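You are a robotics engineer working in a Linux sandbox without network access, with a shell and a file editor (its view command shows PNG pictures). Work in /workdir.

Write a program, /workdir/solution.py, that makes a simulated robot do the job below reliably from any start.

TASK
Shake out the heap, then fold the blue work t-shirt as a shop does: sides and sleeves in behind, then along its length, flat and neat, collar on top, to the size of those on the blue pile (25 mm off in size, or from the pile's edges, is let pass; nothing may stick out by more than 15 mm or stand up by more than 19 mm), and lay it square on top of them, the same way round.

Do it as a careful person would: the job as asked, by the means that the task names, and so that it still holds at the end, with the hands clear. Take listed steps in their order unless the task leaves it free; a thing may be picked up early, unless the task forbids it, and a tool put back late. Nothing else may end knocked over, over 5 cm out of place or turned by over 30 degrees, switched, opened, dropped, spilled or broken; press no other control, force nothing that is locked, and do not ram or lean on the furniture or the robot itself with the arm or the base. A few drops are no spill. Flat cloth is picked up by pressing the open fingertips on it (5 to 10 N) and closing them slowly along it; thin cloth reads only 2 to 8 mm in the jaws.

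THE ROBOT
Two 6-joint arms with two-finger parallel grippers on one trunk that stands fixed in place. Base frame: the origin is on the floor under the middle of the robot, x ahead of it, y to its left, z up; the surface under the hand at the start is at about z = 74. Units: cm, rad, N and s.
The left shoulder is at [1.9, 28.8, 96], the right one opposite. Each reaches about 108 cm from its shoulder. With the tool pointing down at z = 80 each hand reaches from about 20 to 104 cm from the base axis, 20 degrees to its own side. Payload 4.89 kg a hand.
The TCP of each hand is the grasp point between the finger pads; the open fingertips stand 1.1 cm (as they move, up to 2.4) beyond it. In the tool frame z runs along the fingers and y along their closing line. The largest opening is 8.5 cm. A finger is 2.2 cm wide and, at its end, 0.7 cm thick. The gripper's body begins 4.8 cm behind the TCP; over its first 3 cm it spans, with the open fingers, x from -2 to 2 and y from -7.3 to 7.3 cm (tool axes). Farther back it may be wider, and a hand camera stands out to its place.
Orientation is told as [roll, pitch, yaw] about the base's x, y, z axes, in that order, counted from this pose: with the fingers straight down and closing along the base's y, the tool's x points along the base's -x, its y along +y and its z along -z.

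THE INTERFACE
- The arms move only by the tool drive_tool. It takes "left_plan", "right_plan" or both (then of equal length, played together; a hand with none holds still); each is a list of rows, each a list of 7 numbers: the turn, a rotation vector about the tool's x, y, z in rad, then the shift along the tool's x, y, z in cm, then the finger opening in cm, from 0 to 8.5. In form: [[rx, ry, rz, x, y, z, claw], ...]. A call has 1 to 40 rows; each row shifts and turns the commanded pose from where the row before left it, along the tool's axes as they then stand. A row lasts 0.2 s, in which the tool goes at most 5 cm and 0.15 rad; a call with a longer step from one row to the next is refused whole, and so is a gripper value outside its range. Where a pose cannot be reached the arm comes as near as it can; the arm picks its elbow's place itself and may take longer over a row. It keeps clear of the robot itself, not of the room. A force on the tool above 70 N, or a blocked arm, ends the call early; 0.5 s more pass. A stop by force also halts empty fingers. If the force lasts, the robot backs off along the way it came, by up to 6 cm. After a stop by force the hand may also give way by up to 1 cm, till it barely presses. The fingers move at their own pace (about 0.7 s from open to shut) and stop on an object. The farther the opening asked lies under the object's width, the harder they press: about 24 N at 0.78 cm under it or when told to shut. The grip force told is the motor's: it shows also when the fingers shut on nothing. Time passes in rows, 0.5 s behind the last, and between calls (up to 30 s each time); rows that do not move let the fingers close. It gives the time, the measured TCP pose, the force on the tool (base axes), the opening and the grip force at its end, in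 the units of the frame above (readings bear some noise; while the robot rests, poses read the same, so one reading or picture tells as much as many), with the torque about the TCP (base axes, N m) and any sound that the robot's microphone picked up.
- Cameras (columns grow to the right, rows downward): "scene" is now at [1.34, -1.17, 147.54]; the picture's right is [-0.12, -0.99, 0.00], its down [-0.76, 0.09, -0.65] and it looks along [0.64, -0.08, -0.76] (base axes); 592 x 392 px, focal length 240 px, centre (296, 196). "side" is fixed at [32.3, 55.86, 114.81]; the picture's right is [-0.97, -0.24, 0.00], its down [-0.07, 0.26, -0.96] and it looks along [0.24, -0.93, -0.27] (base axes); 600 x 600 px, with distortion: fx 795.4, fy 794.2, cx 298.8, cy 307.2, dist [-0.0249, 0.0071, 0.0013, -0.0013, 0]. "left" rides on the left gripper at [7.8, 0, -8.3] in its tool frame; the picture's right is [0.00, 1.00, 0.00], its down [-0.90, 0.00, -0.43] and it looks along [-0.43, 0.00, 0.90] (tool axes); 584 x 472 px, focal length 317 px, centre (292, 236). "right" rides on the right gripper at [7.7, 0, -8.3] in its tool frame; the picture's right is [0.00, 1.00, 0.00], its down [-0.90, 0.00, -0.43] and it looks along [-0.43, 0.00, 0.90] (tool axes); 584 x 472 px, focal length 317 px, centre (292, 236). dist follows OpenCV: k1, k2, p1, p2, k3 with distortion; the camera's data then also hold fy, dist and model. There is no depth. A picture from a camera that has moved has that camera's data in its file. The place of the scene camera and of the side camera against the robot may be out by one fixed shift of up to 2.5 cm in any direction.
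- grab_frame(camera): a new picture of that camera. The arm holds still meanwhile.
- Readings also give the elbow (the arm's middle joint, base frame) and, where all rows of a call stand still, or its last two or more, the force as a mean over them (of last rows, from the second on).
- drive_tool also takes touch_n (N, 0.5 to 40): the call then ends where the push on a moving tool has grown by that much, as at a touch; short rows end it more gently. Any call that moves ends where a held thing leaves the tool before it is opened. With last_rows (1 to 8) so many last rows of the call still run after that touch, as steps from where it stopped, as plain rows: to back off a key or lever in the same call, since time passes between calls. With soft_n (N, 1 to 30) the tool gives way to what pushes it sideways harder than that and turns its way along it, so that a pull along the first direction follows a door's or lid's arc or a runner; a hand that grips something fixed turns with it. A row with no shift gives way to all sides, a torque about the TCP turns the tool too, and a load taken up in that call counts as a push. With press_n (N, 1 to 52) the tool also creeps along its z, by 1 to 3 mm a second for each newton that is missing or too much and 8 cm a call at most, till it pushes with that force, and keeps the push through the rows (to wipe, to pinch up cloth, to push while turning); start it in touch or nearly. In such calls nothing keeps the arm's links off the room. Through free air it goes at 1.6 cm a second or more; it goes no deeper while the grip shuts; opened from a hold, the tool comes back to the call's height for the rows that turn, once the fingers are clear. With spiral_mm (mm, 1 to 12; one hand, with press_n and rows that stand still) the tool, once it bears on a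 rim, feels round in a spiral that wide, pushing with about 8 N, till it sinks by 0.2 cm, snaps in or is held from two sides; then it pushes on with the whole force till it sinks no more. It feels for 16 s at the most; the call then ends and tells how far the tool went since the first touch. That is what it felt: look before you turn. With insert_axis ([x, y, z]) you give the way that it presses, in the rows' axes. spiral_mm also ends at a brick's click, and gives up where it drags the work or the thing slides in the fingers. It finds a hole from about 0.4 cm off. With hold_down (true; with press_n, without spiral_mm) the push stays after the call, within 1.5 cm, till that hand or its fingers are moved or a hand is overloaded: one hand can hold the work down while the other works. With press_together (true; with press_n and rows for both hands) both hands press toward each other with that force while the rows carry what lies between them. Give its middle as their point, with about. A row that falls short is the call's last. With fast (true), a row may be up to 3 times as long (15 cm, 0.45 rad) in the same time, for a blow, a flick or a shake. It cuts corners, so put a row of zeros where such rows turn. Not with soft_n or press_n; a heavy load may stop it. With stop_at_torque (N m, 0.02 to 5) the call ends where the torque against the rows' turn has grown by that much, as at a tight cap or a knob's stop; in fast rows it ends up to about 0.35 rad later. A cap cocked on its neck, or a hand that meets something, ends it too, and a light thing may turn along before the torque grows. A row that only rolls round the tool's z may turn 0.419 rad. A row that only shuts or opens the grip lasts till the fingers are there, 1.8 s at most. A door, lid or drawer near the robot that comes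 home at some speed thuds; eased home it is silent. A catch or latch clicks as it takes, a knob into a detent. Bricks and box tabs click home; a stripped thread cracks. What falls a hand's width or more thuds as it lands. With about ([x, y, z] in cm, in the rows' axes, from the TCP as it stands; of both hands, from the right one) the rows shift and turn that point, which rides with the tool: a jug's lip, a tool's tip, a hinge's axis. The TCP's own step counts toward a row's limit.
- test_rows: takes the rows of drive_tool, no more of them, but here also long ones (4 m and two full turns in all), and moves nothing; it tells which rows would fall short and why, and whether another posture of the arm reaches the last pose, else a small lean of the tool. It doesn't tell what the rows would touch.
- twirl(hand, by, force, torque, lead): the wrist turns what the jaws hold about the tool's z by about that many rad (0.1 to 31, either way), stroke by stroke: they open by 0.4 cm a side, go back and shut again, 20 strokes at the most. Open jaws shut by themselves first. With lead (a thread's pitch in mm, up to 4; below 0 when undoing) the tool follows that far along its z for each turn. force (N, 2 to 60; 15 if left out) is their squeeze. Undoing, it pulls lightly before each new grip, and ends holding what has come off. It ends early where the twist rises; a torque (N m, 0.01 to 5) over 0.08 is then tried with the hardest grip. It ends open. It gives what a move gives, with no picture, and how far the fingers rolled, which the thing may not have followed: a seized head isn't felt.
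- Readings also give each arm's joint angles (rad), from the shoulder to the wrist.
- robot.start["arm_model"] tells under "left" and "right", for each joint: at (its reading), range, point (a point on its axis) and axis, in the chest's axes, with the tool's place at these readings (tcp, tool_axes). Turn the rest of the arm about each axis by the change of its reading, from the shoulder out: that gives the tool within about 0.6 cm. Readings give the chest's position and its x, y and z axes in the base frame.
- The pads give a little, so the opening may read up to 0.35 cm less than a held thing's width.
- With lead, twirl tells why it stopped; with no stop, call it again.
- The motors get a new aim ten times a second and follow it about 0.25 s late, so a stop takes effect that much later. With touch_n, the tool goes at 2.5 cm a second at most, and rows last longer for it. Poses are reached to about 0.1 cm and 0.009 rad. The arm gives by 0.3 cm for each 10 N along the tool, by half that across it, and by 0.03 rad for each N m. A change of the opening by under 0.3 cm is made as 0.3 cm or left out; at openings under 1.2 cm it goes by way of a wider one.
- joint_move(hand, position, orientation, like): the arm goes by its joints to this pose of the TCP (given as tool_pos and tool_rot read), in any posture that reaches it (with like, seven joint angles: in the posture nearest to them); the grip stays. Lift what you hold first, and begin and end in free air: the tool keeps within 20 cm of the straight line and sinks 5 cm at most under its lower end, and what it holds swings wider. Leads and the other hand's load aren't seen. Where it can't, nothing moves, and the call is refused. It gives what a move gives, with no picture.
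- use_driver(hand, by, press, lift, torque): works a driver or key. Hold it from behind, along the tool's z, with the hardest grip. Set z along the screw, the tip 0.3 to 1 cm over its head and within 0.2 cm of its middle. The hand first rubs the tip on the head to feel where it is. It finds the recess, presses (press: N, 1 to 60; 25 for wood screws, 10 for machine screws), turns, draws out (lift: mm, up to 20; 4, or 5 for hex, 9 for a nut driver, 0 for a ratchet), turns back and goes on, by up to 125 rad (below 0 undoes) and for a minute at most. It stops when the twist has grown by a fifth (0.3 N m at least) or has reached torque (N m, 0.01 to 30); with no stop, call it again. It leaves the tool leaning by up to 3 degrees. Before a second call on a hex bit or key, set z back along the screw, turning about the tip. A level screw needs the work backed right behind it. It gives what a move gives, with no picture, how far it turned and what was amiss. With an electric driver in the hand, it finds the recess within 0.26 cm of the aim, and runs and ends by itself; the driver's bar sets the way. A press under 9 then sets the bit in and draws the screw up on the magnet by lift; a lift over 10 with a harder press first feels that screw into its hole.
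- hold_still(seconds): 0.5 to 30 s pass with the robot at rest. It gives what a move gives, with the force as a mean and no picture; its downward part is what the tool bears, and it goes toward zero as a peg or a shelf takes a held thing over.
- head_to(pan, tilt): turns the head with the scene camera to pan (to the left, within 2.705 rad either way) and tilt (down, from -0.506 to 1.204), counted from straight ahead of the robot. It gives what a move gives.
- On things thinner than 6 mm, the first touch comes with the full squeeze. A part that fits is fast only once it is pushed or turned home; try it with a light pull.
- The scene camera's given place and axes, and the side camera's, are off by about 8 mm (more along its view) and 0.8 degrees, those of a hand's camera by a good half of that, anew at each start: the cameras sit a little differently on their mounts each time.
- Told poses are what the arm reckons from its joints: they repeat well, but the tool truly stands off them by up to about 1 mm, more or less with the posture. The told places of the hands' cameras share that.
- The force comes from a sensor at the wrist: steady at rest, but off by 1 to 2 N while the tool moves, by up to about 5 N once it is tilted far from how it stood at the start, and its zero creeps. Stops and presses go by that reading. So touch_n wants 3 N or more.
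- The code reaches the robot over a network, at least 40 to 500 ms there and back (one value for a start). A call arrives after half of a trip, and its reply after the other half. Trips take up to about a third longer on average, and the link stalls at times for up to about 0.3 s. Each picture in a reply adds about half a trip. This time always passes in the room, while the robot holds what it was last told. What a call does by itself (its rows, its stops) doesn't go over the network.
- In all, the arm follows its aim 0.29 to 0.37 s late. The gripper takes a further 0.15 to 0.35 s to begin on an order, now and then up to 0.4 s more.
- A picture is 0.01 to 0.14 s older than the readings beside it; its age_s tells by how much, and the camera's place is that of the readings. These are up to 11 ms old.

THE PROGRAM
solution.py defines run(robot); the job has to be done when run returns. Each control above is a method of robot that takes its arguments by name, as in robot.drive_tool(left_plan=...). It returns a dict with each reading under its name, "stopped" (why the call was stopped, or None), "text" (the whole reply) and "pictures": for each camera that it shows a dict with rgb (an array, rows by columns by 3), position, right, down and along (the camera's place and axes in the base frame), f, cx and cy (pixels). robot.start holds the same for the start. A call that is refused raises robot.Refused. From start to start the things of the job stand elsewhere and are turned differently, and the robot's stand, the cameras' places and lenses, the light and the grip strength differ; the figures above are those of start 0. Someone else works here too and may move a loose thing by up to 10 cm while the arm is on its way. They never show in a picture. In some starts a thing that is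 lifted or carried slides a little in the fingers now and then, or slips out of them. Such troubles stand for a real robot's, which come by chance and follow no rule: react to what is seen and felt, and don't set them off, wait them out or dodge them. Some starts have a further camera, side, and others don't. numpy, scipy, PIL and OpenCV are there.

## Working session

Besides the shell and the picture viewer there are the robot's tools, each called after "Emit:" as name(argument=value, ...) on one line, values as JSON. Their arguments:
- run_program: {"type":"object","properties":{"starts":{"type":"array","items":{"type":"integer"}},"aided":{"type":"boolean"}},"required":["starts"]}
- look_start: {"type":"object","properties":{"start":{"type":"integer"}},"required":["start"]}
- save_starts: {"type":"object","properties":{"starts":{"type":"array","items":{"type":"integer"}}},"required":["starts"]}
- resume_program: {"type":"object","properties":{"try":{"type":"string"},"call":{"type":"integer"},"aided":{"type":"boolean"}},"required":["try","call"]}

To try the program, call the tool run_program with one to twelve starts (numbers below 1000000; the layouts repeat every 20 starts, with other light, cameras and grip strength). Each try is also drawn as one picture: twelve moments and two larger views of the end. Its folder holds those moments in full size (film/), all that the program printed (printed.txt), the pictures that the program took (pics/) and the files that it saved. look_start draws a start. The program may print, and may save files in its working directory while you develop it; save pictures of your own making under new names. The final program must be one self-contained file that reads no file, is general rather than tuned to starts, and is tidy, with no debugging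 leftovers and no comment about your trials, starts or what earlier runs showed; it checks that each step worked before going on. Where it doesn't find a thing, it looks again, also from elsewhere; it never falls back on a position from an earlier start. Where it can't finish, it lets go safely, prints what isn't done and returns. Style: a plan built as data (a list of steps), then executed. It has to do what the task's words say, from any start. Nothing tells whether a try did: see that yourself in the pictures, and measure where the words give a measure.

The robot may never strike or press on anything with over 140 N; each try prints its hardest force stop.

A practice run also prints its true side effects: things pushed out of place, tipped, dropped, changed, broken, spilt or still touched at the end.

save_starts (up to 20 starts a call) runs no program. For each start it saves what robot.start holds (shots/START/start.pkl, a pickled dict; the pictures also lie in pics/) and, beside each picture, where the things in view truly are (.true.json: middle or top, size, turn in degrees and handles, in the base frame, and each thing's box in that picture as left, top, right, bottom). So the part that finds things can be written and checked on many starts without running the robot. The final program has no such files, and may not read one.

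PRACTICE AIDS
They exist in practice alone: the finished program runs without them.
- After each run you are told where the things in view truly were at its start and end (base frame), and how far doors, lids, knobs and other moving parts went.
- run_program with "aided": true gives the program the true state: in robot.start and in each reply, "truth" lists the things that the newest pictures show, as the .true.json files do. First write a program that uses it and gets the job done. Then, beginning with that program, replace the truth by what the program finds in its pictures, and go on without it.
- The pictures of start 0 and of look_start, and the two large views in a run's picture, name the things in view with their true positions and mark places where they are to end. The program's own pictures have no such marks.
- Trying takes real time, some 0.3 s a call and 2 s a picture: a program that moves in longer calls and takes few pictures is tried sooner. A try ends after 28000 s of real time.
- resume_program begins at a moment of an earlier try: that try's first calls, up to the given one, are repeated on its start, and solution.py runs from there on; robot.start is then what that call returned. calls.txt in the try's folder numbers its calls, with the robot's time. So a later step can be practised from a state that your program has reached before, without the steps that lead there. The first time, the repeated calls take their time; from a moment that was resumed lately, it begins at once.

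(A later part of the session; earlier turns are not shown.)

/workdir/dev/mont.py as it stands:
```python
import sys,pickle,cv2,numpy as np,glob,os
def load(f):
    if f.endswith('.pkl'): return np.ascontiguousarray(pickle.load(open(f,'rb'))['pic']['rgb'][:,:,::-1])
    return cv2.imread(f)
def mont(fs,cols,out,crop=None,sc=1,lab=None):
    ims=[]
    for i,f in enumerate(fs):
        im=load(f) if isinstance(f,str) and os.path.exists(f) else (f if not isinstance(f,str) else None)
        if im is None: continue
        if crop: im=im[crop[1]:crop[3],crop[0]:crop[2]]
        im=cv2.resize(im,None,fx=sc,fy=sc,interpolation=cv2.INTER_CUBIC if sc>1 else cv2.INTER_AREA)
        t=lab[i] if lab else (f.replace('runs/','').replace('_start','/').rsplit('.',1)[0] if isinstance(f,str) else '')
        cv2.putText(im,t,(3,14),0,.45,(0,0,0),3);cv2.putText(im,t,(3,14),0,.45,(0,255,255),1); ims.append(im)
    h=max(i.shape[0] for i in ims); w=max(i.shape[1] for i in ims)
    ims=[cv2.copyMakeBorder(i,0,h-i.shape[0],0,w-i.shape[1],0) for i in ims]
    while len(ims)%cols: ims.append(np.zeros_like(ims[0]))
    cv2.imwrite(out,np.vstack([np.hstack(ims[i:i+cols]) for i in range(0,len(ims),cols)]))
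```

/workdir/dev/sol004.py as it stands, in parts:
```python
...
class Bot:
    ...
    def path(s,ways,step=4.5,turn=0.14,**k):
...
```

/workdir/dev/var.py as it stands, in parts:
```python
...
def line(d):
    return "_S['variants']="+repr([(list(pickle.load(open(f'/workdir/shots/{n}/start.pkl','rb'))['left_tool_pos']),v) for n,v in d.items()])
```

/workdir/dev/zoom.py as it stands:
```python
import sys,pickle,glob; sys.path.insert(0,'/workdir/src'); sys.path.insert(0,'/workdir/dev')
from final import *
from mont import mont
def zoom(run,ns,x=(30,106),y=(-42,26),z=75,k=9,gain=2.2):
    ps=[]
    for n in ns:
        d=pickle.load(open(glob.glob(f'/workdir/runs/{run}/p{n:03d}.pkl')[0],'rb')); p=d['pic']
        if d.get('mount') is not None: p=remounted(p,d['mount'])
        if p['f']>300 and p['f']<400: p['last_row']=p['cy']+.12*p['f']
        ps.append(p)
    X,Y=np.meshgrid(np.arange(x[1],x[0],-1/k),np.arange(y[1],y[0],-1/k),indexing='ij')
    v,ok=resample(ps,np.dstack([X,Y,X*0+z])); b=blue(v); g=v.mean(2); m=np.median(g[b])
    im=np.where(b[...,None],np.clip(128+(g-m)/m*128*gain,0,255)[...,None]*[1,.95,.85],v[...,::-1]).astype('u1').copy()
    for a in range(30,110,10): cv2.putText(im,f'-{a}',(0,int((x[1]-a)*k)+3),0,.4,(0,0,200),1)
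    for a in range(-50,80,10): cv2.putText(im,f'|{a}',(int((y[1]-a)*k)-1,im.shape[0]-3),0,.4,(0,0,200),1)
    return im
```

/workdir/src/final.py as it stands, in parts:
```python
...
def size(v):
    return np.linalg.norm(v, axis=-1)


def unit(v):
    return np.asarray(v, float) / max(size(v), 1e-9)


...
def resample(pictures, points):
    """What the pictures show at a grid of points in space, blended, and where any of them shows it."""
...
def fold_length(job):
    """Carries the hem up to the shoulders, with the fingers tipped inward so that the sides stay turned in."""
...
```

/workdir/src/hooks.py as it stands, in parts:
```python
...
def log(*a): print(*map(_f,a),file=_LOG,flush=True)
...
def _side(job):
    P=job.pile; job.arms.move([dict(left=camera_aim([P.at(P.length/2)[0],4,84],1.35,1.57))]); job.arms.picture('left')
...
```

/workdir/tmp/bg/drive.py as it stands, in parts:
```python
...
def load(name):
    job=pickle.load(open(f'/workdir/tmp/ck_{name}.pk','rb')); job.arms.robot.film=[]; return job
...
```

```bash
cd /workdir/runs; for d in 007_start4 008_start4 009_start4 010_start4 011_start4 014_start3 014_start4; do echo "$d $(stat -c %y $d/solution.py | cut -c12-19) real: $(grep -o ' r=[0-9]*' $d/log.txt | cut -c4- | awk '{s+=$1} END{print s}') robot: $(grep -o ' dt=[0-9.]*' $d/log.txt | cut -c5- | awk '{s+=$1} END{print s}')"; done; head -3 011_start4/calls.txt; sed -n 38,48p 011_start4/calls.txt; grep -E "^#" 011_start4/log.txt | cut -c1-60 | sed -n 30,50p; sed -n 95,135p 014_start4/calls.txt | tr '\n' ';'; cat ../tmp/geo.py | head -30; python - <<'E'
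import pickle,numpy as np
np.set_printoptions(precision=2,suppress=True)
m=pickle.load(open('/workdir/shots/0/start.pkl','rb'))['arm_model']
for h in m:
    for k in ('at','range','point','axis'): print(h,k,np.round(m[h][k],2).tolist())
E
```

```text
007_start4 11:53:01 real:  robot: 136.1
008_start4 12:39:22 real:  robot: 145.8
009_start4 13:06:33 real:  robot: 142.8
010_start4 13:44:05 real: 2052 robot: 274.9
011_start4 14:42:17 real: 1403 robot: 212
014_start3 16:27:00 real: 4069 robot: 329.6
014_start4 16:26:57 real: 4631 robot: 407.1
1 1.2 s head_to
2 4.5 s drive_tool
3 10.7 s drive_tool
38 95.1 s drive_tool
39 97.2 s drive_tool
40 97.4 s grab_frame
41 98.8 s drive_tool
42 99.0 s grab_frame
43 101.6 s drive_tool
44 101.8 s grab_frame
45 104.3 s drive_tool
46 104.5 s grab_frame
47 106.6 s drive_tool
48 106.8 s grab_frame
#43 t=160.6 dt=1.5 n=2 r=1 |[62.7,-9.0,120.2] w=8.47 F=[1,0,
#45 t=163.1 dt=2.5 n=6 r=3 |[38.1,45.9,132.1] w=4.0 F=[0,0,0
#47 t=164.6 dt=1.5 n=1 r=1 |[38.0,46.1,132.1] w=4.0 F=[0,0,0
#48 t=167.4 dt=2.8 n=10 r=6 |[38.0,46.1,132.1] w=4.0 F=[0,0,
#49 t=170.8 dt=3.4 n=8 r=29 |[38.0,46.1,132.1] w=4.0 F=[0,0,
#50 t=173.5 dt=2.7 n=8 r=24 |[38.0,46.1,132.1] w=4.0 F=[0,0,
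#51 pic scene [77.5,[[99.3,-8.3,75.1],[97.9,-0.7,75.6],[50.5
#52 t=175.3 dt=1.8 n=1 r=12 |[38.0,46.1,132.1] w=4.0 F=[0,0,
#53 pic scene [77.6,[[99.1,-8.4,74.9],[97.2,0.1,75.6],[49.3,
#54 t=178.3 dt=3.0 n=4 r=20 |[38.0,46.1,132.1] w=4.0 F=[0,0,
#55 t=180.5 dt=2.2 n=5 r=5 |[38.0,46.1,132.1] w=4.0 F=[0,0,0
#56 t=183.9 dt=3.4 n=12 r=8 |[54.1,-37.1,77.3] w=3.52 F=[0,0
#57 t=191.6 dt=7.7 n=8 r=68 |[54.3,-37.1,76.9] w=0.45 F=[2,1
#58 t=194.1 dt=2.5 n=7 r=29 |[51.4,-12.7,77.4] w=0.4 F=[0,-1
#59 pic scene [77.5,[[98.9,-8.7,74.8],[96.8,0.6,75.6],[49.7,
#60 t=196.1 dt=2.0 n=2 r=18 |[50.2,-10.9,77.3] w=0.4 F=[1,-1
#61 pic scene [77.4,[[98.2,-9.1,74.8],[96.6,0.3,75.6],[48.9,
#62 t=199.9 dt=3.8 n=4 r=41 |[50.0,-9.0,86.6] w=3.52 F=[0,0,
#63 t=201.9 dt=2.0 n=3 r=4 |[58.4,-9.0,116.1] w=8.53 F=[0,0,
#64 pic left [78.0,[[97.9,-9.4,74.7],[96.6,0.2,75.6],[49.2,-
#65 t=203.4 dt=1.5 n=2 r=2 |[62.8,-9.0,120.2] w=8.53 F=[1,-1
95 230.1 s drive_tool;96 232.4 s drive_tool;97 232.6 s grab_frame;98 234.0 s drive_tool;99 234.2 s grab_frame;100 236.6 s drive_tool;101 239.4 s drive_tool;102 239.6 s grab_frame;103 243.6 s drive_tool;104 243.7 s grab_frame;105 246.4 s drive_tool;106 246.6 s grab_frame;107 249.0 s drive_tool;108 249.1 s grab_frame;109 252.5 s drive_tool;110 252.7 s grab_frame;111 255.3 s drive_tool;112 255.4 s grab_frame;113 260.2 s drive_tool;114 262.4 s drive_tool;115 262.6 s grab_frame;116 264.0 s drive_tool;117 264.2 s grab_frame;118 265.4 s drive_tool;119 267.8 s drive_tool;120 267.9 s grab_frame;121 275.3 s drive_tool;122 275.5 s grab_frame;123 279.2 s drive_tool;124 279.4 s grab_frame;125 281.6 s drive_tool;126 281.8 s grab_frame;127 284.9 s drive_tool;128 285.1 s grab_frame;129 287.6 s drive_tool;130 287.9 s grab_frame;131 292.5 s drive_tool;132 294.7 s drive_tool;133 294.9 s grab_frame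;134 297.2 s drive_tool;135 297.4 s grab_frame;import pickle,cv2,numpy as np
def top(p,z=74,x=(20,110),y=(-70,90),s=6):
    X,Y=np.meshgrid(np.arange(x[1],x[0],-1/s),np.arange(y[1],y[0],-1/s),indexing='ij')
    P=np.stack([X,Y,np.full_like(X,z)],-1)-p['position']
    d=P@p['along']
    u=p['cx']+p['f']*(P@p['right'])/d; v=p['cy']+p['f']*(P@p['down'])/d
    im=cv2.remap(p['rgb'][:,:,::-1].copy(),u.astype('f'),v.astype('f'),cv2.INTER_CUBIC)
    for xx in range(x[0],x[1],10):
        r=int((x[1]-xx)*s); cv2.line(im,(0,r),(im.shape[1],r),(0,255,255),1); cv2.putText(im,str(xx),(0,r-2),0,.4,(0,0,255))
    for yy in range(y[0],y[1],10):
        c=int((y[1]-yy)*s); cv2.line(im,(c,0),(c,im.shape[0]),(0,255,255),1); cv2.putText(im,str(yy),(c+1,12),0,.4,(0,0,255))
    return im
if __name__=='__main__':
    ims=[top(pickle.load(open(f'shots/{s}/start.pkl','rb'))['pictures']['scene']) for s in (1,7,16,3)]
    cv2.imwrite('tmp/top.png',np.vstack([np.hstack(ims[:2]),np.hstack(ims[2:])]))
left at [0.3, 0.17, 0.0, 1.65, 1.82, 1.57, 0.3]
left range [[-2.97, 2.97], [-1.66, 1.95], [0.0, 0.0], [0.03, 2.86], [-1.15, 4.76], [-2.97, 2.97], [-3.05, 3.05]]
left point [[6.0, 42.0, 0.0], [1.86, 28.83, 0.0], [1.86, 28.83, 0.0], [12.68, 39.17, 41.88], [48.87, 27.79, 32.01], [45.06, 15.68, 32.01], [54.6, 12.69, 22.0]]
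left axis [[0.0, 0.0, -1.0], [0.3, 0.95, 0.0], [0.0, 0.0, 0.0], [0.3, 0.95, 0.0], [-0.3, -0.95, 0.0], [0.95, -0.3, -0.0], [0.0, -0.0, 1.0]]
right at [-0.19, 0.12, 0.0, 1.61, 1.72, 1.57, -0.19]
right range [[-2.97, 2.97], [-1.66, 1.95], [0.0, 0.0], [0.03, 2.86], [-1.15, 4.76], [-2.97, 2.97], [-3.05, 3.05]]
right point [[6.0, -42.0, 0.0], [8.61, -28.45, 0.0], [8.61, -28.45, 0.0], [11.01, -42.25, 42.21], [49.06, -49.58, 36.29], [51.46, -37.11, 36.29], [61.29, -39.03, 26.3]]
right axis [[0.0, 0.0, 1.0], [0.19, 0.98, 0.0], [0.0, 0.0, 0.0], [0.19, 0.98, 0.0], [-0.19, -0.98, 0.0], [-0.98, 0.19, -0.0], [0.0, -0.0, -1.0]]
```

```bash
cd /workdir; for k in 1 4 7; do grep -A8 "STEP fold_length" runs/014_start$k/log.txt | cut -c1-170; grep -A16 "STEP lay_on_pile" runs/014_start$k/log.txt | grep -E "pinch|pic|pile" | cut -c1-170; done; python -c "
import sys; sys.path.insert(0,'dev')
from zoom import *
import cv2,re,glob
ims=[]
for k in (1,3,4,7):
    t=open(f'runs/014_start{k}/log.txt').read(); n=int(re.search(r'STEP fold_length.*?#(\d+)',t,re.S)[1])
    ims+=[f'runs/014_start{k}/s{n+j:03d}_side.jpg' for j in (2,3)]
mont(ims[0::2]+ims[1::2],4,'tmp/a.png',crop=(50,200,600,600),sc=.85)
ims=[]
for k in (1,3,4,7):
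    f=[f for f in sorted(glob.glob(f'runs/014_start{k}/v*')) if 'fold_length' in f][-1]; n=int(re.findall(r'v(\d+)',f)[0]); ims.append(zoom(f'014_start{k}',(n-2,),x=(30,72),y=(-26,14),z=76,k=11,gain=1.6))
mont(ims,4,'tmp/b.png')
"
```

```text
STEP fold_length F(33.2,-7.8,2.8deg,69.0x27.7)
  pinch (left,right) (([100.4,4.1],-1.15),([100.8,-12.9],1.25))
#124 t=285.1 dt=3.4 n=12 r=12 |[100.1,5.2,77.2] w=4.53 F=[2,1,-3] |[100.4,-13.6,77.4] w=4.53 F=[-1,0,0] 
#125 t=292.4 dt=7.3 n=8 r=163 |[100.9,4.0,76.7] w=0.4 F=[1,3,9] |[100.8,-12.8,76.8] w=0.33 F=[-2,1,9] 
#126 t=296.6 dt=4.2 n=16 r=69 |[38.5,1.7,77.5] w=0.4 F=[2,0,0] |[39.8,-16.3,77.5] w=0.28 F=[0,1,1] 
#127 t=299.2 dt=2.6 n=5 r=34 |[35.5,1.5,90.1] w=3.48 F=[0,0,0] |[36.8,-16.3,90.0] w=3.48 F=[0,0,0] 
#128 t=301.9 dt=2.7 n=5 r=5 |[58.7,-9.0,115.9] w=8.53 F=[0,0,-1] |[38.0,-38.1,132.0] w=4.0 F=[0,1,-1] 
#129 pic left [80.0,[[37.6,-1.7,74.6],[37.5,-15.6,76.7],[46.7,-12.8,75.2],[47.3,-6.5,75.1]],[36.3,-8.9,74.2],0.28]
#130 t=304.1 dt=2.2 n=2 r=3 |[62.9,-9.0,120.0] w=8.53 F=[0,0,0] |[38.1,-38.0,132.1] w=4.0 F=[0,1,0] 
STEP lay_on_pile F(34.7,-7.7,3.3deg,34.8x28.8)
  pile F(77.1,47.8,188.0deg,35.7x27.4) 77.91
  pinch (left,right) (([40.4,4.4],-3.08),([41.8,-19.1],3.2))
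#145 pic left [84.0,[[56.9,67.2,78.8],[74.8,51.1,81.6],[65.8,45.2,79.4],[56.7,53.7,78.4]],[67.4,51.5,82.6],0.24]
STEP fold_length F(33.9,-8.9,3.4deg,68.7x28.4)
  pinch (left,right) (([100.6,3.7],0.06),([102.1,-14.2],0.06))
#124 t=301.0 dt=3.8 n=12 r=12 |[99.6,3.6,77.3] w=4.53 F=[1,-1,1] |[101.6,-14.5,77.4] w=4.55 F=[0,2,0] 
#125 t=308.5 dt=7.5 n=8 r=103 |[100.5,3.6,77.0] w=0.55 F=[0,-3,8] |[102.1,-14.4,77.0] w=0.65 F=[0,4,8] 
#126 t=312.9 dt=4.4 n=16 r=76 |[39.9,-0.0,77.9] w=0.28 F=[2,-1,8] |[40.5,-17.8,77.7] w=0.65 F=[2,1,11] 
#127 t=318.1 dt=5.2 n=5 r=81 |[36.9,-0.1,90.3] w=3.48 F=[0,0,-1] |[37.6,-17.9,89.8] w=3.52 F=[0,0,0] 
#128 t=320.4 dt=2.3 n=5 r=3 |[58.5,-9.1,116.0] w=8.53 F=[-1,0,0] |[38.2,-37.8,132.1] w=4.05 F=[0,0,0] 
#129 pic left [78.6,[[39.5,-3.1,76.6],[33.4,-13.8,74.3],[46.8,-14.2,75.0],[45.5,-4.5,75.5]],[36.1,-9.2,74.2],0.27]
#130 t=322.0 dt=1.6 n=2 r=2 |[62.8,-9.0,120.1] w=8.53 F=[0,0,0] |[38.0,-38.0,132.0] w=4.05 F=[0,0,0] 
STEP lay_on_pile F(34.2,-8.0,0.9deg,33.3x28.3)
  pile F(78.2,49.2,197.0deg,36.3x27.3) 77.65
  pinch (left,right) (([40.5,3.7],-3.13),([40.8,-20.3],3.16))
#145 pic left [83.6,[[71.7,52.5,80.9],[77.4,44.2,78.1],[68.0,39.4,79.5],[64.2,50.5,80.2]],[69.3,48.6,80.0],0.25]
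STEP fold_length F(34.7,-8.8,2.2deg,68.2x29.2)
  pinch (left,right) (([101.8,3.2],0.04),([102.5,-15.3],0.04))
#112 t=304.5 dt=4.7 n=12 r=16 |[100.5,3.2,77.2] w=4.53 F=[0,0,3] |[101.8,-15.4,77.2] w=4.55 F=[0,1,1] 
#113 t=309.8 dt=5.3 n=8 r=95 |[101.4,3.1,76.8] w=0.21 F=[-1,0,7] |[102.1,-15.4,77.1] w=0.71 F=[-1,1,7] 
#114 t=314.8 dt=5.0 n=16 r=96 |[39.9,0.7,77.8] w=0.21 F=[2,0,4] |[40.8,-17.6,77.9] w=0.69 F=[0,0,8] 
#115 t=319.4 dt=4.6 n=5 r=82 |[36.9,0.6,90.1] w=3.52 F=[0,0,0] |[37.7,-17.8,90.1] w=3.47 F=[0,-1,0] 
#116 t=322.3 dt=2.9 n=5 r=4 |[58.7,-9.1,115.8] w=8.49 F=[-1,0,0] |[38.2,-37.8,132.1] w=4.0 F=[0,-1,0] 
#117 pic left [79.1,[[38.0,-2.5,77.2],[37.8,-14.7,77.4],[47.3,-8.8,74.9],[48.8,-7.2,75.1]],[36.3,-8.8,74.2],0.28]
#118 t=324.6 dt=2.3 n=2 r=2 |[62.8,-8.9,120.2] w=8.49 F=[1,0,1] |[38.0,-37.9,132.1] w=4.0 F=[0,-1,0] 
STEP lay_on_pile F(34.7,-8.1,0.7deg,32.9x29.8)
  pile F(73.6,42.2,185.0deg,35.5x27.1) 77.83
  pinch (left,right) (([41.5,4.5],-3.13),([41.8,-19.3],3.15))
#133 pic left [84.8,[[65.9,51.1,80.5],[70.3,46.9,78.7],[45.7,49.5,79.8],[52.8,53.0,83.0]],[56.1,47.4,81.9],0.23]
```

View /workdir/tmp/a.png

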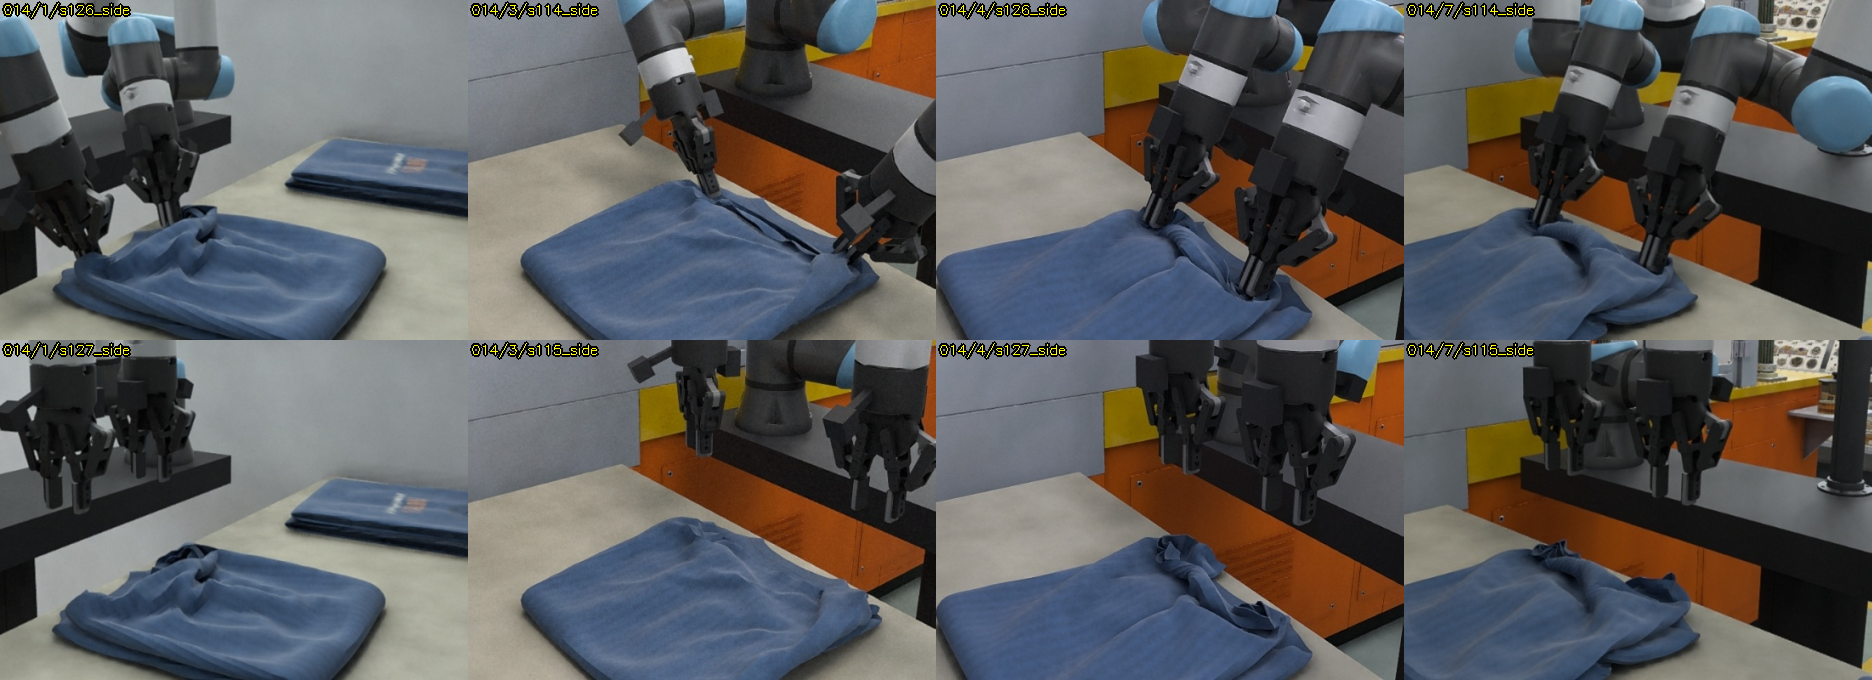

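View /workdir/tmp/b.png

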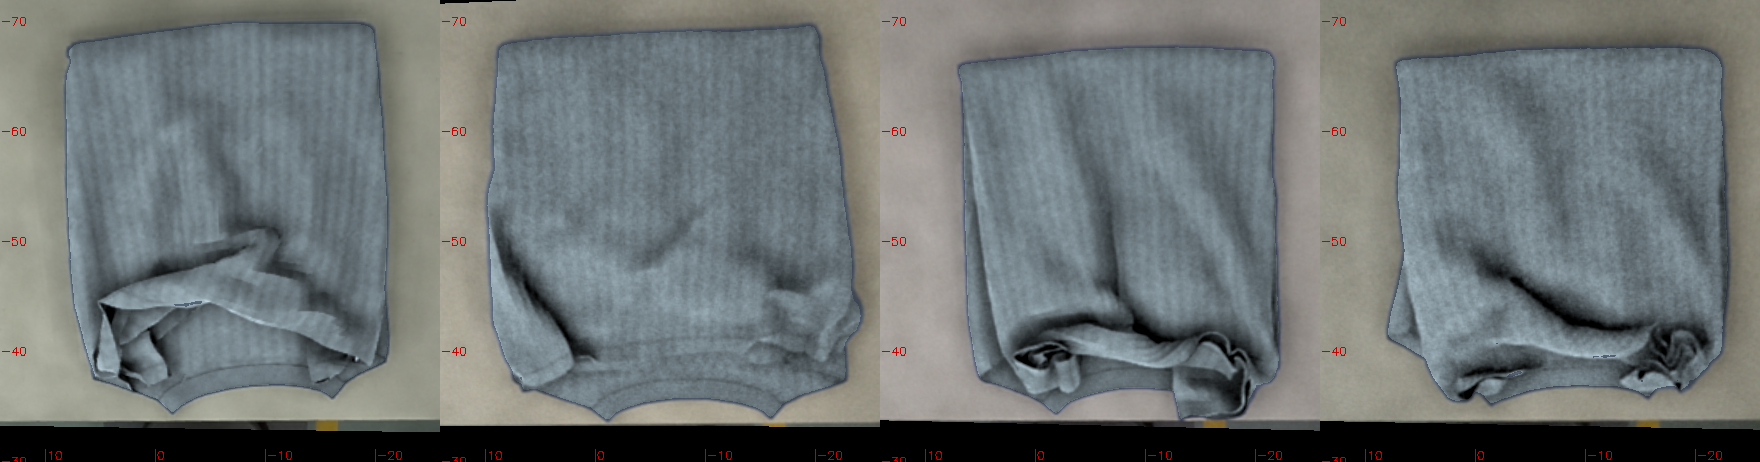

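```bash
cd /workdir; cat > tmp/g1.py <<'E'
import sys; sys.path.insert(0,'dev')
from zoom import *
import cv2,re,glob
ims=[]
for k,n in ((1,141),(3,129),(4,141)):
    t=open(f'runs/014_start{k}/log.txt').read()
    sc=[f for f in sorted(glob.glob(f'runs/014_start{k}/p0*.pkl')) if pickle.load(open(f,'rb'))['pic']['rgb'].shape[1]!=584 and pickle.load(open(f,'rb'))['pic']['f']<290]
    p=pickle.load(open(sc[0],'rb'))['pic']
    L,R=[np.array(eval(x)) for x in re.findall(r'\|(\[.*?\])',re.search(f'#{n} .*',t)[0])]
    p['rgb']=cv2.imread(f'runs/014_start{k}/s{n}_scene.jpg')
    u=unit(np.r_[(R-L)[:2],0]); m=(L+R)/2; K=9
    D,A=np.meshgrid(np.arange(-8,42,1/K),np.arange(-26,26,1/K),indexing='ij')
    v,ok=resample([p],m+A[...,None]*u+D[...,None]*[0,0,-1]); im=(255*(v/255)**.7).astype('u1').copy()
    s=size(L-R)/2
    for a in (-s,s): cv2.line(im,(int((26+a)*K),0),(int((26+a)*K),im.shape[0]),(0,255,0),1)
    for d in range(0,42,10): cv2.putText(im,f'-{d}',(0,int((8+d)*K)),0,.4,(0,0,255),1)
    ims.append(im)
mont(ims,3,'tmp/a.png')
E
python tmp/g1.py; grep -E "^#(140|141|142) " -A22 runs/014_start4/texts.txt | cut -c1-200 | head -80
```

```text
#140 drive_tool t: 342.6
left_tool_pos: [40.76, 3.72, 77.07]
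left_tool_rot: [0.005, 0.005, -3.126]
left_wrist_force: [-1.0, -2.4, 9.9]
left_mean force: [-1.12, -2.42, 9.31]
left_ft_torque: [-0.1, 0.08, -0.01]
left_grip_width: 0.72
left_gripper_force: 9.1
left_joint angles: [0.571, 0.454, 0.0, 2.117, 2.58, 1.569, -2.555]
left_elbow: [21.3, 31.33, 134.2]
right_tool_pos: [40.88, -20.25, 77.29]
right_tool_rot: [-0.004, 0.003, -3.124]
right_wrist_force: [1.1, 3.2, 8.5]
right_mean force: [1.1, 3.08, 8.45]
right_ft_torque: [0.06, -0.02, -0.02]
right_grip_width: 0.75
right_gripper_force: 26.8
right_joint angles: [0.223, 0.283, 0.0, 2.414, 2.702, 1.569, -2.934]
right_elbow: [17.42, -38.69, 136.79]
left joints allow a turn about the tool's z of: [0.349, -5.585]
right joints allow a turn about the tool's z of: [5.934, 0.0]
chest position: [-0.04, -0.0, 96.01]
chest axes: [[1.0, 0.0, 0.0002], [0.0, 1.0, -0.0001], [-0.0002, 0.0001, 1.0]]
--
#141 drive_tool t: 348.9
left_tool_pos: [40.42, 50.07, 110.88]
left_tool_rot: [0.017, 0.057, -1.276]
left_wrist_force: [1.1, -2.7, -0.8]
left_mean force: [0.68, -2.58, -0.82]
left_ft_torque: [0.0, 0.04, -0.06]
left_grip_width: 0.6
left_gripper_force: 4.8
left_joint angles: [-0.583, -0.407, 0.0, 1.986, 1.613, 1.62, -1.861]
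left_elbow: [-7.71, 32.21, 135.0]
right_tool_pos: [47.55, 27.36, 110.29]
right_tool_rot: [-0.118, -0.377, 1.887]
right_wrist_force: [0.9, 3.7, -0.4]
right_mean force: [0.6, 4.27, -0.44]
right_ft_torque: [-0.15, 0.27, 0.1]
right_grip_width: 0.72
right_gripper_force: 24.9
right_joint angles: [0.78, 0.572, 0.0, 1.045, 1.904, 1.293, -1.044]
right_elbow: [21.91, -25.31, 131.7]
left joints allow a turn about the tool's z of: [1.047, -4.887]
right joints allow a turn about the tool's z of: [4.014, -1.92]
chest position: [-0.02, -0.0, 96.01]
chest axes: [[1.0, 0.0, 0.0], [0.0, 1.0, 0.0], [0.0, 0.0, 1.0]]
--
#142 drive_tool t: 353.4
left_tool_pos: [67.07, 58.21, 81.92]
left_tool_rot: [0.403, -0.12, 0.265]
left_wrist_force: [-0.6, -11.4, 11.3]
left_ft_torque: [-0.1, 0.11, -0.3]
left_grip_width: 0.68
left_gripper_force: 6.5
left_joint angles: [-0.325, 0.585, 0.0, 1.815, 2.546, 1.967, -0.065]
left_elbow: [28.52, 48.81, 131.42]
right_tool_pos: [73.93, 35.69, 81.53]
right_tool_rot: [0.578, -0.541, 0.141]
right_wrist_force: [-1.4, 12.2, 1.7]
right_ft_torque: [-0.06, 0.22, 0.31]
right_grip_width: 0.72
right_gripper_force: 25.0
right_joint angles: [0.66, 1.344, 0.0, 0.574, 2.651, 1.307, 0.456]
right_elbow: [38.29, -16.0, 105.5]
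left joints allow a turn about the tool's z of: [2.967, -2.967]
right joints allow a turn about the tool's z of: [2.443, -3.491]
chest position: [-0.05, -0.03, 96.01]
chest axes: [[1.0, 0.0, 0.0004], [0.0, 1.0, 0.0003], [-0.0004, -0.0003, 1.0]]
head pan, tilt: [0.002, 0.799]
#143 drive_tool t: 357.6
```

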